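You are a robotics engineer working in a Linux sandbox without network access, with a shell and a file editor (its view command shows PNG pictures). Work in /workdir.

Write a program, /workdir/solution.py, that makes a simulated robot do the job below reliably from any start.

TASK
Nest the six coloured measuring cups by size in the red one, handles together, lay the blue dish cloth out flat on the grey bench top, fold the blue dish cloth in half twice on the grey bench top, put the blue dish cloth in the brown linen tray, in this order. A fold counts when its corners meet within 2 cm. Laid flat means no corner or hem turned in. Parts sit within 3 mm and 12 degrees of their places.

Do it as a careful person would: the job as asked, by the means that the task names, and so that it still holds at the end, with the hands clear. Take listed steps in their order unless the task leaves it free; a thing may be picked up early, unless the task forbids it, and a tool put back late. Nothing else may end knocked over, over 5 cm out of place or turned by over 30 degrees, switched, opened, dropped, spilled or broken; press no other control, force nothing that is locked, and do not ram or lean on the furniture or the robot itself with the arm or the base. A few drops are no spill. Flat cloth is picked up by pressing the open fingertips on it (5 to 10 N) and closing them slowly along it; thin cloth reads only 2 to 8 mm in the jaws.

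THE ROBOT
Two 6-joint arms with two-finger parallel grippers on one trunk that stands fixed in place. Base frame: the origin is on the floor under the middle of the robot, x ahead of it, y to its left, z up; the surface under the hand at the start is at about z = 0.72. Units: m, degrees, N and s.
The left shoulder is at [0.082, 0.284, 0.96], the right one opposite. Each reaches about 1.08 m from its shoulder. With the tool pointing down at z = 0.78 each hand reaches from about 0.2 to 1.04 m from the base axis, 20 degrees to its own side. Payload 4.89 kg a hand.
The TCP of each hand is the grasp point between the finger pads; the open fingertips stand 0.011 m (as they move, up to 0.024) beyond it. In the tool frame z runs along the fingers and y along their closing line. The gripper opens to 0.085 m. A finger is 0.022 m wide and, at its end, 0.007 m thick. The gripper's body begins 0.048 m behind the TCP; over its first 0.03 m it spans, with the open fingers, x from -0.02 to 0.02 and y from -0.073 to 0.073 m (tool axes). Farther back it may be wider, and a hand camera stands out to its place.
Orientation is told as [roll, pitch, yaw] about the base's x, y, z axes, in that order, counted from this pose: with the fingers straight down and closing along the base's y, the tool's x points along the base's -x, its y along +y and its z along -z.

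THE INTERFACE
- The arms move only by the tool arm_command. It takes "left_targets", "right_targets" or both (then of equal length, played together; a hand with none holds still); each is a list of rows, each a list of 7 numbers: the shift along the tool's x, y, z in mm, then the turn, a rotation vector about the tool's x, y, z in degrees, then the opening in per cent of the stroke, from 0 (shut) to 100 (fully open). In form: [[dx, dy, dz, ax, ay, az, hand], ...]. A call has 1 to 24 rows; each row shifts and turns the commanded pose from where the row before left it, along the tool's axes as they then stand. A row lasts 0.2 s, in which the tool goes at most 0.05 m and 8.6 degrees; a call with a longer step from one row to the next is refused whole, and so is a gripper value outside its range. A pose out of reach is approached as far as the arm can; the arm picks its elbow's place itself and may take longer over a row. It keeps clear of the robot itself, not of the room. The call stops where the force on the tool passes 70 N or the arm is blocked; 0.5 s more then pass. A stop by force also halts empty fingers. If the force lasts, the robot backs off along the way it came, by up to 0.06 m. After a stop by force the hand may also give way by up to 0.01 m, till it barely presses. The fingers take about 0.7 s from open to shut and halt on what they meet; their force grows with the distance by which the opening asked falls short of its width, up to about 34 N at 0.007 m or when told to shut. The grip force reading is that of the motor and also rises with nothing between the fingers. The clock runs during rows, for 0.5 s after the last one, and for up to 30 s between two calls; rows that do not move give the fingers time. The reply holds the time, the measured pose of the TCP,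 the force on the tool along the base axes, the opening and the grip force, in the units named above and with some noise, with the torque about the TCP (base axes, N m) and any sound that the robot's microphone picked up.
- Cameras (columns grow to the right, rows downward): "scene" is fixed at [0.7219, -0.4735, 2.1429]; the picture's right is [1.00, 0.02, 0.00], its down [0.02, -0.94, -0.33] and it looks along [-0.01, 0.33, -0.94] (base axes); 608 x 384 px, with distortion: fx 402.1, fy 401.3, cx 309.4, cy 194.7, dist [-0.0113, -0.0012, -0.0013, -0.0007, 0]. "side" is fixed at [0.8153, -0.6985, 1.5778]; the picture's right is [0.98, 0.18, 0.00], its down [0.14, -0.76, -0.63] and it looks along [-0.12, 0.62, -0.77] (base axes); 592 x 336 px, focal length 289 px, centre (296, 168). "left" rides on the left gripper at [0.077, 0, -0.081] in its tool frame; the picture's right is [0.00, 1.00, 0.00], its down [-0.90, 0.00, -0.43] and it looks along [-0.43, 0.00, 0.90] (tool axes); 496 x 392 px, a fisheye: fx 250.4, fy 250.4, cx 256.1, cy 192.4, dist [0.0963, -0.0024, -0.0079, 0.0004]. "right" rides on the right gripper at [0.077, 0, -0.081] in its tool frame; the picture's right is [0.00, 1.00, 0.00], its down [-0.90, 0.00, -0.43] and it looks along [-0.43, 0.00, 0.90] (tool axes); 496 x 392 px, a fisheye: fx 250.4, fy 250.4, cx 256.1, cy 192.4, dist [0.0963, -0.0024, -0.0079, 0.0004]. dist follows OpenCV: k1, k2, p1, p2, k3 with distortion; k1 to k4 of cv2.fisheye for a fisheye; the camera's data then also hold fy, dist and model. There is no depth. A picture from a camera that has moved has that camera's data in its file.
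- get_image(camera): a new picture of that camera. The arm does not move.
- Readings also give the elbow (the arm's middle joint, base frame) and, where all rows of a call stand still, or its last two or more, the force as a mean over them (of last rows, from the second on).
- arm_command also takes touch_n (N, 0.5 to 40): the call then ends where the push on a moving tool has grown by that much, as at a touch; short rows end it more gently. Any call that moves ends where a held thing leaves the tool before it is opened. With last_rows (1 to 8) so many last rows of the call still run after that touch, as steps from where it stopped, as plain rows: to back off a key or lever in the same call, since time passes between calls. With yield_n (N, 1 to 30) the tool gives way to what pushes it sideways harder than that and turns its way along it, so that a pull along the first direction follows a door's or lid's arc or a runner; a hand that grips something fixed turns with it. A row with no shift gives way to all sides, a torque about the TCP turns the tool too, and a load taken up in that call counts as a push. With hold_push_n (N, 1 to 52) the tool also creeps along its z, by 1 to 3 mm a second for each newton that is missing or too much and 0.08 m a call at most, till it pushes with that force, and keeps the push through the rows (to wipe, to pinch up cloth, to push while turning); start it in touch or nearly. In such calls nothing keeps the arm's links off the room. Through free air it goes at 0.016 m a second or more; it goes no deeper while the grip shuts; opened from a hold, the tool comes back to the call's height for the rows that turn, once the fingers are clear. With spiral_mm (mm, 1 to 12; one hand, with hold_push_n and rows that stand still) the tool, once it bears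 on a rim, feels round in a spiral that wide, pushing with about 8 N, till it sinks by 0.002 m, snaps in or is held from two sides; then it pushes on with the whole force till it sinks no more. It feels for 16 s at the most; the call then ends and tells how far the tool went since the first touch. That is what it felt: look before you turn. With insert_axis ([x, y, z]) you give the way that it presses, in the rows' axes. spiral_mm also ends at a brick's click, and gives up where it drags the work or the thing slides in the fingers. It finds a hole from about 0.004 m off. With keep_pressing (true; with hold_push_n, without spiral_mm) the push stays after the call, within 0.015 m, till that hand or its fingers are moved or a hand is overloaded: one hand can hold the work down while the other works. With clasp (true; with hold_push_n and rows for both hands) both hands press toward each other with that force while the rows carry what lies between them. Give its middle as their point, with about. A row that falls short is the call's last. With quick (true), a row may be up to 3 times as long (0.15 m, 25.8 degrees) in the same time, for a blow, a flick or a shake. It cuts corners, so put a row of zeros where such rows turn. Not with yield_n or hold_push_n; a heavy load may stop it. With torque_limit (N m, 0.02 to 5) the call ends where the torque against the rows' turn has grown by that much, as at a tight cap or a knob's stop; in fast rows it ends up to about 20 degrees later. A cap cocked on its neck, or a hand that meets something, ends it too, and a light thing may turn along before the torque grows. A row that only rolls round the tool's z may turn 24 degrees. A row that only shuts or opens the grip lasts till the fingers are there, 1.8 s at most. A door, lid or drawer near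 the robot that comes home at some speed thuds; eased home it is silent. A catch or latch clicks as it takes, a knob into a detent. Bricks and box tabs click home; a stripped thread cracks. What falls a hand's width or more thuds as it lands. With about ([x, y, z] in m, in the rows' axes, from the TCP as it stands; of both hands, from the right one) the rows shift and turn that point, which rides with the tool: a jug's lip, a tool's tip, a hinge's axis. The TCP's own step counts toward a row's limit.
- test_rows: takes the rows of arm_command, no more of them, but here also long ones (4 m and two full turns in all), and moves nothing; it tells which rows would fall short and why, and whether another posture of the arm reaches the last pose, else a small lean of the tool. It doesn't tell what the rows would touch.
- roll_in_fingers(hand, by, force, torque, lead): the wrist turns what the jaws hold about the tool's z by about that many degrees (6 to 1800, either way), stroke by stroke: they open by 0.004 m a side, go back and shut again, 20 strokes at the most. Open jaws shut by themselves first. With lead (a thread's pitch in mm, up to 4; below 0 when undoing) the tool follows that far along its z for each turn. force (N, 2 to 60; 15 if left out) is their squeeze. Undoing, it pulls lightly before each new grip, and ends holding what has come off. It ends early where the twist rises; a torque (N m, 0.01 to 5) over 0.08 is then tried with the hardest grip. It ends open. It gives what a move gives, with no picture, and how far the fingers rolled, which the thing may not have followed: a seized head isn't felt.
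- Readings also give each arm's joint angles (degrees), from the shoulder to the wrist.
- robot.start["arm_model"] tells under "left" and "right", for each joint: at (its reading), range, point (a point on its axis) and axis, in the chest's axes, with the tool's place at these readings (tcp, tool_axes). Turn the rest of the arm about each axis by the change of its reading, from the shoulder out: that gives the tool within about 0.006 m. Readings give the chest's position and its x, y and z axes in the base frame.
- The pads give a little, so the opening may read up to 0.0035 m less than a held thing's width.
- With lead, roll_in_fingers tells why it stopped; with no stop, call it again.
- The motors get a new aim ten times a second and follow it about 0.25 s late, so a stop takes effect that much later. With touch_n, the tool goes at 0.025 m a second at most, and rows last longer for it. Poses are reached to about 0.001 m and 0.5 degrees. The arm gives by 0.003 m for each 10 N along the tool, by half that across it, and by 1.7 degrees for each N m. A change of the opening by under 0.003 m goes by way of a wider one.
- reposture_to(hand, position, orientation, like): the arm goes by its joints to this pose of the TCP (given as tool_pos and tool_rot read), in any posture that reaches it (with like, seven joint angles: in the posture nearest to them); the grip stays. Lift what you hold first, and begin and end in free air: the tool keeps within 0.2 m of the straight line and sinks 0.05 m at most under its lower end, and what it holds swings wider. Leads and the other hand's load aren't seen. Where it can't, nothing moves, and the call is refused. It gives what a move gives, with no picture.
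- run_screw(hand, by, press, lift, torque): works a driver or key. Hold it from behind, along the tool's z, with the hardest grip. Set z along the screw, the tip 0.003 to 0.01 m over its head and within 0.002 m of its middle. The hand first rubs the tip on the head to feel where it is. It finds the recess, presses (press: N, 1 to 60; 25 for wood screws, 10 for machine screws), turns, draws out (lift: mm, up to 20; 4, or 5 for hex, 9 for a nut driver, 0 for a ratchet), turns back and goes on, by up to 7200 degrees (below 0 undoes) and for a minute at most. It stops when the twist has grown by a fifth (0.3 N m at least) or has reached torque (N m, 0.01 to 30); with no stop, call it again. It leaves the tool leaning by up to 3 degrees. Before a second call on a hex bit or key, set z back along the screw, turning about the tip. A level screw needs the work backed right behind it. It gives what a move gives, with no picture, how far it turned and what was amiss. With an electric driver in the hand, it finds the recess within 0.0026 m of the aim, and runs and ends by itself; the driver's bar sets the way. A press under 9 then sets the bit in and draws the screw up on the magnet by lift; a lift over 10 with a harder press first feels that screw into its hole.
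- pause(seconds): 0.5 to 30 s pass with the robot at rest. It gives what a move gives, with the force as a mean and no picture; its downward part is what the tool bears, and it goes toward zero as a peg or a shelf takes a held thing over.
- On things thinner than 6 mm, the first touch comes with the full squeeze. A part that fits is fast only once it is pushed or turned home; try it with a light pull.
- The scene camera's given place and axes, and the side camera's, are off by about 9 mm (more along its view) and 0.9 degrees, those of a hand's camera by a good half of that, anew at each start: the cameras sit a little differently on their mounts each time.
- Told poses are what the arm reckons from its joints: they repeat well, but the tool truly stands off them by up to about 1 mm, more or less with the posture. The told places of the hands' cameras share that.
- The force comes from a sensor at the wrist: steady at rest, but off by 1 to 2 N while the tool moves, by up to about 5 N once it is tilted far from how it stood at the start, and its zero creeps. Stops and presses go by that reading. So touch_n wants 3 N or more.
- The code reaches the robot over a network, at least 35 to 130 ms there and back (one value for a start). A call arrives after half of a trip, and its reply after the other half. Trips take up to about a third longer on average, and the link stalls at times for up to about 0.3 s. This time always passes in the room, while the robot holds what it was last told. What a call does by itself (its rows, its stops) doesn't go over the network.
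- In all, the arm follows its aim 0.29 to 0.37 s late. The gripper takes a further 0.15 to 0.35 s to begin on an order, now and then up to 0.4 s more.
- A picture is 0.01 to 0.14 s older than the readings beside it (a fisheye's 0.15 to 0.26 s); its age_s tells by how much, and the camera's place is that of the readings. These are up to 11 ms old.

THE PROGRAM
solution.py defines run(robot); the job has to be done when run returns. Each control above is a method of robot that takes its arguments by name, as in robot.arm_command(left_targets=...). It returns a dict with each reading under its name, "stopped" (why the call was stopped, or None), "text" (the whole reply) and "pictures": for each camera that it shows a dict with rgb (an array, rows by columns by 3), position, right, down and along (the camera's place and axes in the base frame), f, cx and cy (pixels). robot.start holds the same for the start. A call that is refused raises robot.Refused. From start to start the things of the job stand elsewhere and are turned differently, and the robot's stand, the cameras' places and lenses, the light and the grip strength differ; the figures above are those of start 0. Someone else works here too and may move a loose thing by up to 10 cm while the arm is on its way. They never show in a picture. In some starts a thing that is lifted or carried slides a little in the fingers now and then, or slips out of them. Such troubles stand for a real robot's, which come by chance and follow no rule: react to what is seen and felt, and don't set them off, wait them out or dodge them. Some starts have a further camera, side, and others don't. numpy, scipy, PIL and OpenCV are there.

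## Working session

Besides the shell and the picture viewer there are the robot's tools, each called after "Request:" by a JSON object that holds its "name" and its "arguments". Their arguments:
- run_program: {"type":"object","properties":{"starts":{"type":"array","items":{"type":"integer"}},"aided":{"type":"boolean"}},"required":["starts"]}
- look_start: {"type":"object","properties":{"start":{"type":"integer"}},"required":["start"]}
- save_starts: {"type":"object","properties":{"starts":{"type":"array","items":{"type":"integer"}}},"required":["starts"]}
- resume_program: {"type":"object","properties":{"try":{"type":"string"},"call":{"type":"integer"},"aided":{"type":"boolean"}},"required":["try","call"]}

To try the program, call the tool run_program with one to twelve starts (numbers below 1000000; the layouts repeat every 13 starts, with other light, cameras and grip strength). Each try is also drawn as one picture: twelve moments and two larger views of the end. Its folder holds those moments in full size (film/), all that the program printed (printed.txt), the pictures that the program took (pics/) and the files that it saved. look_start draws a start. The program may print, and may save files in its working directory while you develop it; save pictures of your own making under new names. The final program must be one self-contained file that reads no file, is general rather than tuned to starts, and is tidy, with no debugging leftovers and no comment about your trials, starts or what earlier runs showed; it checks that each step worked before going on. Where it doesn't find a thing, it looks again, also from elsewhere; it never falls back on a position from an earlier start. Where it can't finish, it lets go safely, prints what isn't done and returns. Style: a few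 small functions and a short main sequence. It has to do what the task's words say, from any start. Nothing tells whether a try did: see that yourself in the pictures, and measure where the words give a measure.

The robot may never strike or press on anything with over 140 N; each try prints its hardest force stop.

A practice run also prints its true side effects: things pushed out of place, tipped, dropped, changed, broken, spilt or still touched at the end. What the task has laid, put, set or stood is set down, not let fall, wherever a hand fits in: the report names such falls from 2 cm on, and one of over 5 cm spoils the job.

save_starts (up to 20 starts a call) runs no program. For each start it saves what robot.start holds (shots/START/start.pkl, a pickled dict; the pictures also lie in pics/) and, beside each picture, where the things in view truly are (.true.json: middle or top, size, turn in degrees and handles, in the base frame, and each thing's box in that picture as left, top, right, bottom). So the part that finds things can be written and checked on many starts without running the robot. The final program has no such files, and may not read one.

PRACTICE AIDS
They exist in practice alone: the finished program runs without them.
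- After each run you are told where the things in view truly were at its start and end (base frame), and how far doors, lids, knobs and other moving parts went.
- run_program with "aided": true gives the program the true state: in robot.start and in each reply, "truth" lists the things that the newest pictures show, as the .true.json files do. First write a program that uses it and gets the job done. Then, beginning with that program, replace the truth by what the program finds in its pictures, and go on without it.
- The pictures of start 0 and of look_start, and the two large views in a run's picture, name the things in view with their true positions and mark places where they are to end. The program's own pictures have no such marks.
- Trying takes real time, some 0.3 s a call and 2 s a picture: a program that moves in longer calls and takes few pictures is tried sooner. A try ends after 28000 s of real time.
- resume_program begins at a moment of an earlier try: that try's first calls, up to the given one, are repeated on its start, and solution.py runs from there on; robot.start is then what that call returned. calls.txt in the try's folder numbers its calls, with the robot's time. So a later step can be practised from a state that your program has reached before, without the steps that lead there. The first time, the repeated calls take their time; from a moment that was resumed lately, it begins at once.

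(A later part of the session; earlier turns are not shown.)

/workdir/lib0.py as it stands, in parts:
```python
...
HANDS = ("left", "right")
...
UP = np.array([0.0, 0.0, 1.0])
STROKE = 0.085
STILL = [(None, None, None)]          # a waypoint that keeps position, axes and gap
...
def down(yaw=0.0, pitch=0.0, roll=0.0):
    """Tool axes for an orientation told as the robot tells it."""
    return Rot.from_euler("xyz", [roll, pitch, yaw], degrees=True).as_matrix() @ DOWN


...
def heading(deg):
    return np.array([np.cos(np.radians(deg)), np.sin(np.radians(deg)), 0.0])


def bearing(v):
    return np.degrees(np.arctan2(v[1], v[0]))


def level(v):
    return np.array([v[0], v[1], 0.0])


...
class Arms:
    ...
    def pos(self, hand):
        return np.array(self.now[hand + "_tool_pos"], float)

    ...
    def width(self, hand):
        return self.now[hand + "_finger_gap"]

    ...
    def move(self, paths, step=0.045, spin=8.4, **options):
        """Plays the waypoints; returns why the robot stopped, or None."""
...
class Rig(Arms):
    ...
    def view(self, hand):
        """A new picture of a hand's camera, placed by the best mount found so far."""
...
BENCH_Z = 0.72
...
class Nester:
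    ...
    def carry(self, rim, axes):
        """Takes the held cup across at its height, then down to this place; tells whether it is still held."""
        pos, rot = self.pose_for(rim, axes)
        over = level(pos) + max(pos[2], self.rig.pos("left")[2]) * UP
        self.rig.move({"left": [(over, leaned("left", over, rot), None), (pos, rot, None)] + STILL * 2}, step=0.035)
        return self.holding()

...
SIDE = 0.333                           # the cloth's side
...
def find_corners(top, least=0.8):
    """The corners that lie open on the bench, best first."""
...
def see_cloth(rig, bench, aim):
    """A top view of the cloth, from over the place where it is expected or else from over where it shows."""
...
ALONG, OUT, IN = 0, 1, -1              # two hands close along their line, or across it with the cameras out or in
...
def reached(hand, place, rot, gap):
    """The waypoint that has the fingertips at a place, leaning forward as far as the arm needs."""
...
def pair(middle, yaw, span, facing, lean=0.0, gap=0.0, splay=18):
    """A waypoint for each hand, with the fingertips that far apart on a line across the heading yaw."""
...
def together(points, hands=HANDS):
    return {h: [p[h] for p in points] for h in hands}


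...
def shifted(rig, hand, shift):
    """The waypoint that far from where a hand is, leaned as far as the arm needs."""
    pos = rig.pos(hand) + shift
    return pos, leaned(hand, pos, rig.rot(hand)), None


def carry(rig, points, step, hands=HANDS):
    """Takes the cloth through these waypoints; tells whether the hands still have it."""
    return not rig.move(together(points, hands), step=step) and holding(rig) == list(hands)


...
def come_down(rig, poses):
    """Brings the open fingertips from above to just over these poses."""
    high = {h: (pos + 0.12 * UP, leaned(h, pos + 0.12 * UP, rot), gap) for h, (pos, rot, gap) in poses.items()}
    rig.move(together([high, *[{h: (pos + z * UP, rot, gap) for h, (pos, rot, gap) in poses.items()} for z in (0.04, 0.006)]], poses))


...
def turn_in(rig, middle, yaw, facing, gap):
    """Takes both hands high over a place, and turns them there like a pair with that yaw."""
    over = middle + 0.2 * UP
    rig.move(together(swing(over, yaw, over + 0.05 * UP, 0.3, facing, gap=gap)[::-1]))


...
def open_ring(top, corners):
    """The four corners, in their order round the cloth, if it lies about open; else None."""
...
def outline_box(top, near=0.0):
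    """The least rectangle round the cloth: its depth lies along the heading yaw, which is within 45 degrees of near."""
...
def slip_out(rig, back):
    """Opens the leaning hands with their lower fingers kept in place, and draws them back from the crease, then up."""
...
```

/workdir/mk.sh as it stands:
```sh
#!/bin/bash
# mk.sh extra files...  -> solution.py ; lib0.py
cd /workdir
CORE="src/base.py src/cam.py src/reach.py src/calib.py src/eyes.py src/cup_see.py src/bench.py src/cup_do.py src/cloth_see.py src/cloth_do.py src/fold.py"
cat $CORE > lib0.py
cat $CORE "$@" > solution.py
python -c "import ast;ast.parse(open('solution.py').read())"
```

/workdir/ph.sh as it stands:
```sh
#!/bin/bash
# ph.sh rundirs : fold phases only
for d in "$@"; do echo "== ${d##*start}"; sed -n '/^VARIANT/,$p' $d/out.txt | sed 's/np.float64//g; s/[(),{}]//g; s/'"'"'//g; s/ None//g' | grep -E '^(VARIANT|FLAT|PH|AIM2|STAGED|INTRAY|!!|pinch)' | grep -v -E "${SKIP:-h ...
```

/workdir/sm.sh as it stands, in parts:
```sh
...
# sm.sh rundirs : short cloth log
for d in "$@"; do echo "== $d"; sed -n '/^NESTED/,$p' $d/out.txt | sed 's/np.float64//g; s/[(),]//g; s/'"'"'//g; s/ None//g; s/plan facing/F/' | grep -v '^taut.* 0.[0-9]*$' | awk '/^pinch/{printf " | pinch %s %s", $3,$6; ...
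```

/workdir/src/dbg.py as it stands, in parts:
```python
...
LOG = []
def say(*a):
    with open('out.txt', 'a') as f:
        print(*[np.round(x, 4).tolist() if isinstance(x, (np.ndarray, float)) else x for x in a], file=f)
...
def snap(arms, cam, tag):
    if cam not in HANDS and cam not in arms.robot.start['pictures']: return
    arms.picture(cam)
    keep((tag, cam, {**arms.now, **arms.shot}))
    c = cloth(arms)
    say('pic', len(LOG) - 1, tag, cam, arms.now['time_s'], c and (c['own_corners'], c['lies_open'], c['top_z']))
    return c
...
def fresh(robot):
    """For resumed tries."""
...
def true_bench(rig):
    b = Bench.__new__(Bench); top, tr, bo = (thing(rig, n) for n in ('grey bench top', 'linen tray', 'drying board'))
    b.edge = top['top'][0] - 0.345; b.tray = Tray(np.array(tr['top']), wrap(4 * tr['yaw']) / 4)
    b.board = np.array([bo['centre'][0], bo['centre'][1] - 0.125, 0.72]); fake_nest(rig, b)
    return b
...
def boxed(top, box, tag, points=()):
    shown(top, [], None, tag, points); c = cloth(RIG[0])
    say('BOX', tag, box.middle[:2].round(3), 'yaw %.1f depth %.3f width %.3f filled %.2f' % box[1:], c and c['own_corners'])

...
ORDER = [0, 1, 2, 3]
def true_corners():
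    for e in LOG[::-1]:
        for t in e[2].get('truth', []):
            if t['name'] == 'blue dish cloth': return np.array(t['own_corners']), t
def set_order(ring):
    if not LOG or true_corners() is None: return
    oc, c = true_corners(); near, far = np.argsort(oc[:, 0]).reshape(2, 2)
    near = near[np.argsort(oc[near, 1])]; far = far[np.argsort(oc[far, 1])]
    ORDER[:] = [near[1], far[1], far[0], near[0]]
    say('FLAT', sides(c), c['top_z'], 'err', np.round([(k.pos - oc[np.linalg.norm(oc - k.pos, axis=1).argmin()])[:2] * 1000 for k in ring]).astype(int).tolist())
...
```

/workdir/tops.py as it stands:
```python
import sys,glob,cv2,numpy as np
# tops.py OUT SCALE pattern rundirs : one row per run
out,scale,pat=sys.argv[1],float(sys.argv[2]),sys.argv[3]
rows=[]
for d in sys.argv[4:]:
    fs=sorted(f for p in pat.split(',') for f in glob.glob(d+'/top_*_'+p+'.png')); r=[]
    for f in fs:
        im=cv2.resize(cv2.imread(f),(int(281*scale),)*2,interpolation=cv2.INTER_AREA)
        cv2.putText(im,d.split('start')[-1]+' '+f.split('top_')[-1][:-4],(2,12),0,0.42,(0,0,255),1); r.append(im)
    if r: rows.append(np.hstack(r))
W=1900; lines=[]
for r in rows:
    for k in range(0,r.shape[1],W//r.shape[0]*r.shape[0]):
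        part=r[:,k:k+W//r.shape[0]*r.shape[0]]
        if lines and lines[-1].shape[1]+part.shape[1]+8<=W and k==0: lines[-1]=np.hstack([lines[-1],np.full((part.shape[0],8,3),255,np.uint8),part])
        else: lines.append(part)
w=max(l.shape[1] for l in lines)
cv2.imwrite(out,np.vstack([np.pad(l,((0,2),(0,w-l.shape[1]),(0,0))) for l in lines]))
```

View /workdir/view/a.png

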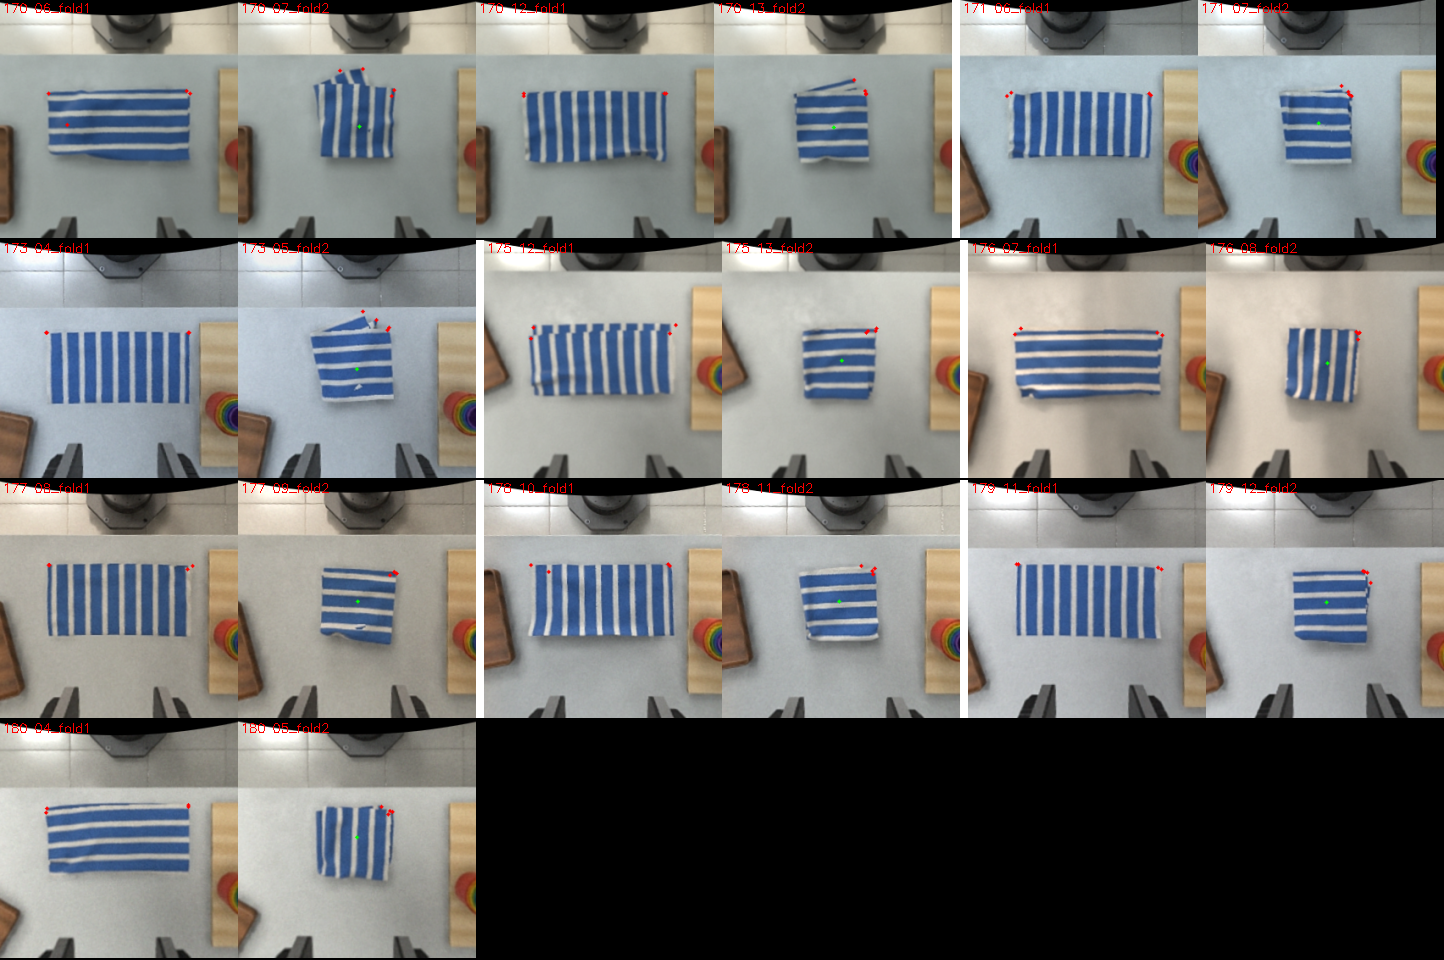

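```bash
cd /workdir && cat > fl.sh <<'EOF'
#!/bin/bash
# fl.sh rundirs : flattening only, short
for d in "$@"; do echo -n "== ${d##*start}"; sed -n '/^NESTED/,/^FLAT/p' $d/out.txt | sed 's/np.float64//g; s/[][(),{}]//g; s/'"'"'//g; s/ None//g; s/plan facing/F/' | awk '/^pinch/{printf " w%d/%d", $3*1000,$6*1000; next} /^smooth/{printf " smooth"; next} /^!!/{printf " !!"; next} /^FETCH/{printf " fetch"; next} /^SEE/{s=$0; sub(/.* open /,"",s); sub(/ span.* away/,"",s); printf "\n%s %s a%.2f %s", $2,$3,$8,s; next} /^CLOSE/{$1="";$3=""; printf "\n   C%s", $0}'; echo; done
EOF
chmod +x fl.sh; ./fl.sh runs/036_start169 runs/036_start172 runs/036_start174 runs/036_start175; python tops.py view/a.png 0.62 'p,open' runs/036_start169 runs/036_start172 runs/036_start174 runs/036_start175
```

```text
== 169
0 #26 a0.17 0.22 165 111 67 201 0.794 F 1 yaw -35 1 w6/3
1 #27 a0.39 0.44 301 307 154 236 0.762 F 1 yaw 67 1 w2/3
2 #28 a0.54 0.59 253 264 146 224 0.757 F 1 yaw 4 1 w0/5
3 #29 a0.56 0.61 252 258 148 236 0.752 F 1 yaw 62 1 w2/5 !! !!
4 #30 a0.58 0.62 228 264 146 241 0.75 F 1 yaw -36 1 w6/1
5 #32 a0.50 0.54 218 234 135 276 0.759 F 1 yaw 0 1 w2/1
6 #34 a0.39 0.41 243 253 72 237 0.756 F 1 yaw -1 1 w5/6
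7 #35 a0.34 0.37 299 280 109 206 0.759 F 1 yaw -1 1 w6/7
8 #37 a0.46 0.48 320 260 153 227 0.755 F 1 yaw -29 1 w2/2
9 #38 a0.75 0.82 316 231 328 243 0.751 F 0 yaw -2 0 w2/2
10 #39 a0.92 0.98 315 327 335 315 0.729 F 0 yaw 0 0 w2/2
11 #40 a0.91 0.97 316 325 323 314 0.734 F 0 yaw 1 0 w2/4
12 #41 a0.93 0.99 316 326 329 317 0.731 F 0 yaw 0 0 w2/2
13 #42 a0.90 0.96 316 325 328 305 0.734 F 0 yaw 0 1 w2/1
14 #43 a0.90 0.98 306 331 333 305 0.731 F 0 yaw 1 0 w2/2
15 #44 a0.90 0.99 310 328 337 314 0.734 F 0 yaw 0 1 w2/1
16 #45 a0.92 0.98 314 337 335 307 0.734 F 0 yaw 3 0 w2/2
17 #46 a0.90 0.97 312 330 331 302 0.732 F 0 yaw 0 0 w2/2
== 172
0 #24 a0.20 0.24 197 97 49 225 0.784 F 1 yaw -1 1 w5/6
1 #26 a0.34 0.37 304 226 246 133 0.779 F 1 yaw 0 1 w3/5
2 #28 a0.41 0.43 318 251 194 317 0.764 F 1 yaw -33 1 w8/2
3 #29 a0.75 0.78 302 267 264 252 0.76 F 0 yaw -7 0 w2/2
4 #30 a0.92 0.97 292 324 331 299 0.736 F 0 yaw 0 0 w2/2
5 #31 a0.95 0.99 296 330 335 308 0.73
   C #32  296 330 335 308 0.73 seen 323 2.5:1 5.0:0 12.5:38 -0.5:1
   C #36  297 331 320 308 0.735 seen 323 30.0:53 30.0:51 30.0:19 30.0:42
   C #40  297 331 320 308 0.735 seen 323 30.0:53 30.0:51 30.0:19 30.0:42
6 #44 a0.94 0.97 297 331 320 308 0.735 F 1 yaw -90 1 w3/2
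7 #45 a0.85 0.9 282 331 267 308 0.741 F 0 yaw -1 0 w2/2
8 #46 a0.95 1.0 308 331 333 311 0.732
   C #47  308 331 333 311 0.732 seen 321 5.0:2 0.0:3 12.0:33 0.5:3
   C #51  327 332 335 328 0.742 seen 332 3.5:1 0.5:2 20.0:13 1.0:2
9 #55 a0.97 1.0 327 332 335 328 0.742 F 1 yaw 88 1 w2/2
10 #56 a0.88 0.89 337 268 327 270 0.733 F 0 yaw 0 0 w2/2
11 #57 a0.96 1.0 321 334 334 316 0.727
   C #58  321 334 334 316 0.727 seen 331 20.5:23 2.0:2 2.0:0 1.0:1
   C #62  316 334 334 312 0.732 seen 331 23.0:27 2.0:2 2.0:1 1.5:1
12 #66 a0.95 1.0 316 334 334 312 0.732 F 1 yaw -91 1 w2/2
13 #67 a0.83 0.88 255 318 271 316 0.742 F 0 yaw 0 1 w1/3
14 #68 a0.75 0.8 215 329 267 304 0.752 F 1 yaw 5 1 w1/5
== 174
0 #25 a0.20 0.23 186 93 32 230 0.787 F 1 yaw -43 1 w5/8
1 #26 a0.45 0.48 325 284 163 163 0.758 F 1 yaw -45 1 w2/6
2 #27 a0.51 0.55 270 243 160 175 0.755 F 1 yaw 79 1 w6/2
3 #28 a0.72 0.76 266 219 274 265 0.751 F 0 yaw 22 1 w2/6
4 #29 a0.71 0.75 266 244 226 278 0.753 F 1 yaw 66 1 w5/6
5 #30 a0.73 0.78 259 258 266 271 0.744 F 0 yaw 1 0 w2/4
6 #31 a0.84 0.88 270 292 296 332 0.731 F 0 yaw 0 1 w4/4
7 #32 a0.81 0.85 237 334 268 332 0.742 F 0 yaw 0 0 w2/4
8 #33 a0.85 0.9 265 302 287 334 0.735 F 0 yaw -1 1 w6/4
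9 #34 a0.82 0.88 233 311 264 336 0.75 F 0 yaw 1 0 w2/2
10 #35 a0.85 0.89 268 301 279 333 0.739 F 0 yaw 0 1 w5/6
11 #36 a0.87 0.91 238 309 319 337 0.742 F 0 yaw 3 0 w2/4
12 #37 a0.85 0.9 283 301 290 336 0.755 F 0 yaw 0 1 w2/8
13 #38 a0.86 0.9 243 310 320 335 0.745 F 0 yaw 2 0 w2/2
14 #39 a0.86 0.91 279 312 306 334 0.737 F 0 yaw 0 1 w2/5
15 #40 a0.90 0.95 301 306 320 334 0.737 F 0 yaw 0 0 w2/2
16 #41 a0.91 0.96 325 307 324 335 0.749 F 0 yaw 0 0 w2/2
== 175
0 #24 a0.17 0.22 193 106 41 246 0.792 F 1 yaw -10 1 w8/3
1 #25 a0.48 0.52 295 248 112 238 0.768 F 1 yaw 35 1 w2/6
2 #26 a0.67 0.72 281 283 262 265 0.76 F 1 yaw 92 1 w2/2
3 #27 a0.84 0.91 296 302 277 329 0.762 F 0 yaw 0 0 w2/1
4 #28 a0.91 0.96 333 323 313 333 0.734 F 0 yaw 0 0 w2/2
5 #29 a0.94 1.0 331 328 335 333 0.731
   C #30  331 328 335 333 0.731 seen 329 3.0:4 6.5:6 4.0:1 1.0:1
   C #34  329 322 335 333 0.728 seen 325 3.0:4 10.0:6 4.0:2 1.0:1
6 #38 a0.94 1.0 329 322 335 333 0.728 F 1 yaw 0 1 w2/2
7 #39 a0.91 0.94 333 321 313 315 0.749 F 0 yaw -1 0 w2/2
8 #40 a0.95 1.0 336 319 332 327 0.737
   C #41  336 319 332 327 0.737 seen 329 3.5:3 6.5:9 2.0:2 4.0:3
   C #45  334 327 333 329 0.735 seen 329 30.0:42 30.0:47 30.0:56 30.0:53
   C #49  334 327 333 329 0.734 seen 329 30.0:42 30.0:47 30.0:56 30.0:53
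9 #53 a0.95 1.0 334 327 333 329 0.734 F 1 yaw -90 1 w2/2
10 #54 a0.81 0.86 270 334 232 322 0.748 F 0 yaw -2 0 w2/2
11 #55 a0.95 1.0 335 320 315 334 0.729
   C #56  335 320 315 334 0.729 seen 327 2.0:2 2.0:5 1.5:6 8.0:23
   C #60  335 325 329 333 0.732 seen 326 2.5:2 1.5:4 1.5:6 7.0:8
```

View /workdir/view/a.png

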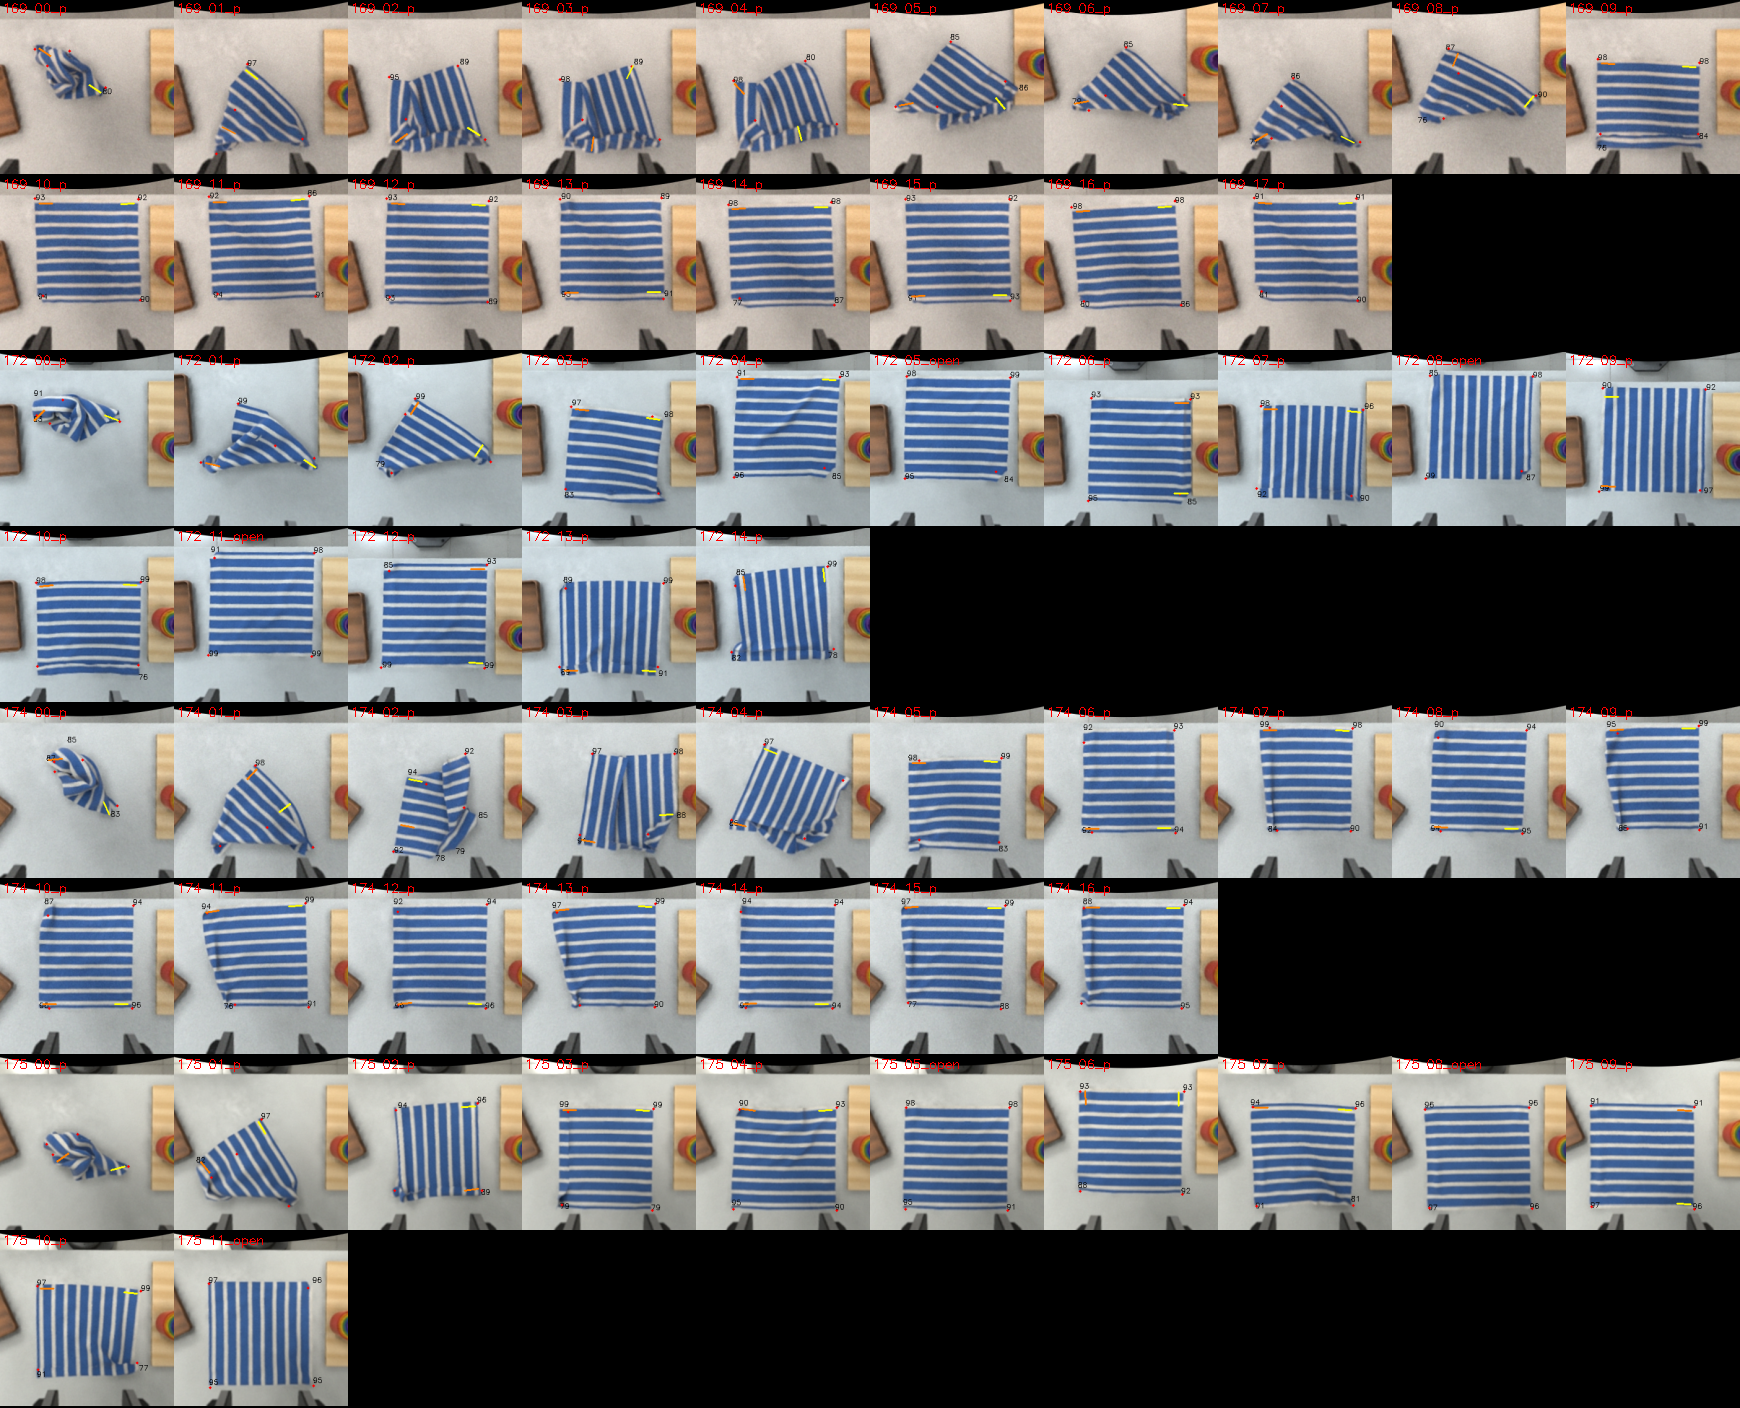

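```bash
cd /workdir
grep -h '^BENCH' runs/036_start*/out.txt | sed 's/.*err//' | tr -d "',()" | sed 's/np.float64//g'; cat > src/expH.py <<'EOF'
def tru(rig, tag, cam='left'):
    rig.view(cam); oc, c = true_corners()
    say('#%d' % (len(LOG) - 1), '%-7s' % tag, ' '.join('%4d %4d %3d |' % tuple(v) for v in ((oc[ORDER] - [EDGE[0], 0, 0.72]) * 1000).round()), [round(rig.width(h) * 1000, 1) for h in HANDS], c['top_z'], rig.now['time_s'])
    return oc[ORDER]
EDGE = [0]
def jaws(lip, yaw, span, facing, lean, gap):
    """A pair of waypoints with the lower fingertips on a line through lip."""
    return pair(lip + gap / 2 * (np.sign(lean) * np.cos(np.radians(lean)) * heading(yaw) + abs(np.sin(np.radians(lean))) * UP), yaw, span, facing, lean, gap)
def bite(rig, bench, y, span, facing):
    at = lambda x, z, gap: jaws(np.array([bench.edge + x, y, BENCH_Z + z]), 0, span, facing, 40, gap)
    rig.move(together([at(-0.03, 0.12, 0.065), at(-0.05, 0.0, 0.065), at(-0.035, -0.026, 0.065)]))
    rig.move(together([at(-0.008, -0.026, 0.065), at(-0.008, -0.026, 0.065)]), step=0.01); tru(rig, 'under')
    rig.move(together([at(-0.005, 0.003, 0.055)] + [at(-0.005, 0.003, g) for g in (0.045, 0.035, 0.025, 0.015, 0.005, 0, 0, 0)]), step=0.008); tru(rig, 'bitten')
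def over(rig, bench, y, span, facing, tab, bottom):
    xc = max(bench.edge + 0.02, 0.5)
    at = lambda x, z, lean: pair(np.array([x, y, BENCH_Z + z]), 0, span, facing, lean)
    carry(rig, [at(xc - 0.01, 0.06, 30), at(xc, 0.15, 0), at(xc + 0.07, 0.125, -25), at(xc + 0.115, 0.075, -40), at(xc + 0.115, 0.075, -40)], 0.02)
    tru(rig, 'over', 'right'); oc = tru(rig, 'over'); snap(rig, 'side', 'over')
    a, b = bottom(oc); yaw = bearing(a - b) - 90
    end = level((a + b) / 2 - tab * heading(yaw)) + BENCH_Z * UP
    carry(rig, [pair(end - 0.015 * heading(yaw) + 0.035 * UP, yaw, span, facing, -40)] + [pair(end + 0.012 * UP, yaw, span, facing, -40)] * 3, 0.012)
    tru(rig, 'laid')
    slip_out(rig, 0.04 * heading(yaw) + 0.01 * UP); tru(rig, 'free')
def run(robot):
    rig = fresh(robot); bench = true_bench(rig); e = EDGE[0] = bench.edge; OVER = 0.025
    top = see_cloth(rig, bench, bench.at(0.66)); ring = open_ring(top, find_corners(top)); set_order(ring)
    oc = tru(rig, 'flat', 'right')
    right, left = sorted(sorted(ring, key=lambda c: c.pos[0])[:2], key=lambda c: c.pos[1])
    yaw = bearing(left.pos - right.pos) - 90; middle = (left.pos + right.pos) / 2 + 0.05 * heading(yaw)
    turn_in(rig, middle, yaw, IN, 0.0); come_down(rig, pair(middle, yaw, 0.28, IN))
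    rig.move(together([{h: STILL[0] for h in HANDS}] * 4 + [pair(bench.at(e - OVER + 0.05, 0.007), 0, 0.283, IN)] * 3), step=0.012, hold_push_n=5)
    rig.move({h: [shifted(rig, h, 0.1 * UP)] for h in HANDS}); oc = tru(rig, 'slid')
    bite(rig, bench, bench.lane, 0.293, IN)
    over(rig, bench, bench.lane, 0.293, IN, 0.019, lambda oc: (oc[1], oc[2]))
    top = see_cloth(rig, bench, bench.at(0.6)); strip = outline_box(top); boxed(top, strip, 'fold1'); oc = tru(rig, 'fold1', 'right')
    by = -90 - strip.yaw
    come_down(rig, {'right': reached('right', strip.middle + 0.005 * UP, down(90 + by + 90), STROKE)} if 0 else {'right': reached('right', strip.middle + 0.005 * UP, down(strip.yaw), STROKE)})
    rig.move({'right': STILL * 5 + [reached('right', p + 0.005 * UP, down(yaw), STROKE) for p, yaw in ((bench.at(strip.middle[0]), strip.yaw), (bench.at(e + 0.19), -90), (bench.at(e + SIDE / 2 - OVER), -90))] + STILL}, step=0.012, spin=5, hold_push_n=5)
    rig.move({'right': [shifted(rig, 'right', 0.1 * UP)]})
    top = see_cloth(rig, bench, bench.at(e + 0.14)); strip = outline_box(top); boxed(top, strip, 'turned'); oc = tru(rig, 'turned', 'right')
    turn_in(rig, bench.at(e + 0.05), 0, OUT, 0.065)
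    bite(rig, bench, strip.middle[1], 0.118, OUT)
    def bottom(oc):
        far = oc[oc[:, 2].argsort()[:2]].mean(0); m = np.array([far[0], strip.middle[1], 0.72])
        return m + [0, 0.08, 0], m - [0, 0.08, 0]
    over(rig, bench, strip.middle[1], 0.118, OUT, 0.019, bottom)
    top = see_cloth(rig, bench, bench.at(0.6)); boxed(top, outline_box(top), 'fold2'); tru(rig, 'fold2', 'right')
EOF
./mk.sh src/dbg.py src/expH.py && python mock.py 8 flat 2>&1 | tail
```

```text
 0.0 [-0.0 0.004 0.0] 0.004
 -0.004 [-0.004 0.005 0.0] 0.004
 -0.002 [-0.001 0.001 0.0] 0.006
 -0.006 [-0.003 0.005 0.0] 0.006
 -0.002 [-0.002 0.005 0.0] 0.006
 -0.008 [-0.007 0.004 0.0] 0.002
 -0.008 [-0.006 0.002 0.0] 0.0
 -0.008 [-0.008 0.005 0.0] 0.006
 -0.002 [-0.002 0.0 0.0] 0.002
 0.004 [0.0 0.004 0.0] 0.004
 -0.004 [-0.002 0.005 0.0] 0.006
 -0.006 [-0.007 0.009 0.0] 0.006
calls 31 time 85
```

```bash
cd /workdir && ./mk.sh src/dbg.py src/expH.py && tail -5 solution.py | cut -c1-160 && ls runs | tail -3
```

```text
    def bottom(oc):
        far = oc[oc[:, 2].argsort()[:2]].mean(0); m = np.array([far[0], strip.middle[1], 0.72])
        return m + [0, 0.08, 0], m - [0, 0.08, 0]
    over(rig, bench, strip.middle[1], 0.118, OUT, 0.019, bottom)
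    top = see_cloth(rig, bench, bench.at(0.6)); boxed(top, outline_box(top), 'fold2'); tru(rig, 'fold2', 'right')
036_start178
036_start179
036_start180
```

Request:
{"name": "resume_program", "arguments": {"try": "008_start8", "call": 42, "aided": true}}

```text
start 8: the program crashed; ended at 203 s after 45 calls; force stops 0; side effects: striped cloth is still touched; picture: runs/037_start8/film.png
truly, at the start (base frame, m): orange nesting cup middle [0.727, 0.342, 0.76], turned -90.0 degrees; yellow nesting cup middle [0.509, 0.376, 0.76], turned -108.0 degrees; green nesting cup middle [0.874, 0.315, 0.748], turned -17.0 degrees; blue nesting cup middle [0.623, 0.336, 0.76], turned -90.0 degrees; purple nesting cup middle [0.552, 0.186, 0.76], turned 148.0 degrees; blue dish cloth middle [0.712, -0.09, 0.744], its own corners [[0.659, -0.12, 0.721], [0.708, -0.211, 0.721], [0.734, -0.145, 0.721], [0.715, 0.06, 0.721]], 23% lying open; grey bench top top [0.789, -0.04, 0.72], turned -90.0 degrees; linen tray top [0.728, -0.39, 0.725], turned -75.0 degrees; drying board middle [0.644, 0.295, 0.726], turned -90.0 degrees; red nesting cup middle [0.675, 0.245, 0.76], turned 90.0 degrees; brown linen tray middle [0.728, -0.39, 0.735], turned -75.0 degrees
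truly, at the end (base frame, m): orange nesting cup middle [0.727, 0.342, 0.76], turned -90.0 degrees; yellow nesting cup middle [0.509, 0.376, 0.76], turned -108.0 degrees; green nesting cup middle [0.874, 0.315, 0.748], turned -17.0 degrees; blue nesting cup middle [0.623, 0.336, 0.76], turned -90.0 degrees; purple nesting cup middle [0.552, 0.186, 0.76], turned 148.0 degrees; blue dish cloth middle [0.585, -0.034, 0.725], its own corners [[0.466, -0.197, 0.721], [0.467, -0.125, 0.723], [0.672, 0.116, 0.722], [0.782, -0.095, 0.723]], 63% lying open; grey bench top top [0.789, -0.04, 0.72], turned -90.0 degrees; linen tray top [0.728, -0.39, 0.725], turned -75.0 degrees; red nesting cup middle [0.675, 0.245, 0.76], turned 90.0 degrees; drying board middle [0.644, 0.295, 0.726], turned -90.0 degrees; brown linen tray middle [0.728, -0.39, 0.735], turned -75.0 degrees
truly, parts that move: door lever turns from 0 (shut) to 40 (open) degrees: -0 at the start, -0 to -0 on the way, -0 at the end
Traceback (most recent call last):
  File "solution.py", line 1763, in run
    over(rig, bench, strip.middle[1], 0.118, OUT, 0.019, bottom)
    ~~~~^^^^^^^^^^^^^^^^^^^^^^^^^^^^^^^^^^^^^^^^^^^^^^^^^^^^^^^^
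  File "solution.py", line 1740, in over
    slip_out(rig, 0.04 * heading(yaw) + 0.01 * UP); tru(rig, 'free')
    ~~~~~~~~^^^^^^^^^^^^^^^^^^^^^^^^^^^^^^^^^^^^^^
  File "solution.py", line 1489, in slip_out
    rig.move(paths, step=0.01)
    ~~~~~~~~^^^^^^^^^^^^^^^^^^
  File "solution.py", line 1606, in _checked
    s = _move(self, paths, **k)
  File "solution.py", line 125, in move
    rows = self.rows(paths, step, spin)
  File "solution.py", line 103, in rows
    for k in range(max(len(path) for path in paths.values())):
                   ~~~^^^^^^^^^^^^^^^^^^^^^^^^^^^^^^^^^^^^^^
ValueError: max() iterable argument is empty
```

```bash
cd /workdir && ls && ls runs | tail -5 && cat runs/037_start8/out.txt | tail -60; wc -l src/*.py
```

```text
an.py
closeups.py
corners.py
data.py
fl.sh
layers.py
lib0.py
loadlog.py
logsheet.py
mk.sh
mock.py
old
ph.sh
pics
row.py
runs
sheet.py
shots
sm.sh
solution.py
src
start0
t10.py
t11.py
t12.py
t13.py
t2.py
t3.py
t4.py
t5.py
t6.py
t7.py
t8.py
t9.py
t_cup.py
tips.pkl
tipset.py
tipshow.py
tiptest.py
tops.py
trays.py
tuck.py
tuck2.py
view
zoom.py
036_start177
036_start178
036_start179
036_start180
037_start8
FLAT [328, 327, 333, 330] 0.733 err [[-5, -5], [1, 3], [4, -2], [-1, -1]]
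#3 flat      69  102   1 |  399   98   6 |  404 -230   1 |   77 -231  10 | [84.8, 84.8] 0.733 129.0
#4 slid      -2  131   1 |  329  102   6 |  308 -229   1 |  -24 -202   3 | [0.0, 0.0] 0.73 139.9
#5 under     -2  131   1 |  329  102   6 |  308 -229   1 |  -24 -202   2 | [64.8, 65.2] 0.73 144.2
#6 bitten    -1  131   1 |  329  101   7 |  304 -231   1 |  -18 -200  22 | [0.0, 2.0] 0.742 147.5
#7 over      33   69  16 |  304   99   7 |  315 -235   1 |  185 -200  86 | [0.0, 1.6] 0.806 152.4
#8 over      33   70  14 |  304   99   7 |  315 -235   1 |  185 -200  86 | [0.0, 1.6] 0.806 152.4
#9 laid      86    6   2 |  293   99   7 |  383 -223   1 |  308 -229  27 | [0.0, 1.6] 0.759 156.5
#10 free      78    2   2 |  293   99   7 |  384 -223   1 |  315 -218   3 | [0.0, 39.6] 0.755 161.4
SEE 0 #11 fold1 t 165.2 area 0.587 [] ('open', 0.64, [69, 236, 318, 323, 335, 380], 0.755) None
BOX fold1 [0.66, -0.093] yaw 14.9 depth 0.262 width 0.329 filled 0.75 [[0.828, -0.223, 0.721], [0.759, -0.218, 0.723], [0.522, 0.002, 0.722], [0.737, 0.099, 0.727]]
#12 fold1     78    2   2 |  293   99   7 |  384 -223   1 |  315 -218   3 | [0.0, 39.6] 0.755 165.2
SEE 1 #13 turned t 182.1 area 0.579 [] ('open', 0.63, [73, 238, 314, 314, 331, 374], 0.752) None
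BOX turned [0.587, -0.027] yaw 18.4 depth 0.323 width 0.267 filled 0.74 [[0.467, -0.197, 0.721], [0.469, -0.124, 0.723], [0.672, 0.116, 0.722], [0.782, -0.095, 0.723]]
#14 turned   228  116   2 |  338  -95   3 |   23 -197   1 |   25 -124   3 | [0.0, 85.3] 0.752 182.1
#15 under    228  116   2 |  338  -95   3 |   23 -197   1 |   25 -124   3 | [64.8, 65.2] 0.752 190.3
#16 bitten   228  116   2 |  338  -95   3 |   22 -197   1 |   24 -124   2 | [0.0, 0.0] 0.752 193.7
#17 over     228  116   2 |  338  -95   3 |   22 -197   1 |   23 -125   3 | [0.0, 0.0] 0.752 198.6
#18 over     228  116   2 |  338  -95   3 |   22 -197   1 |   23 -125   3 | [0.0, 0.0] 0.752 198.6
#19 laid     228  116   2 |  338  -95   3 |   22 -197   1 |   23 -125   3 | [0.0, 0.0] 0.751 202.4
   139 src/base.py
   100 src/bench.py
    65 src/calib.py
    51 src/cam.py
   344 src/cloth_do.py
   168 src/cloth_see.py
   304 src/cup_do.py
   189 src/cup_see.py
   139 src/dbg.py
    31 src/expA.py
    19 src/expB.py
    21 src/expC.py
    17 src/expD.py
    29 src/expE.py
    30 src/expF.py
    23 src/expG.py
    47 src/expH.py
    32 src/exph.py
    41 src/eyes.py
   112 src/fold.py
    65 src/reach.py
  1966 total
```

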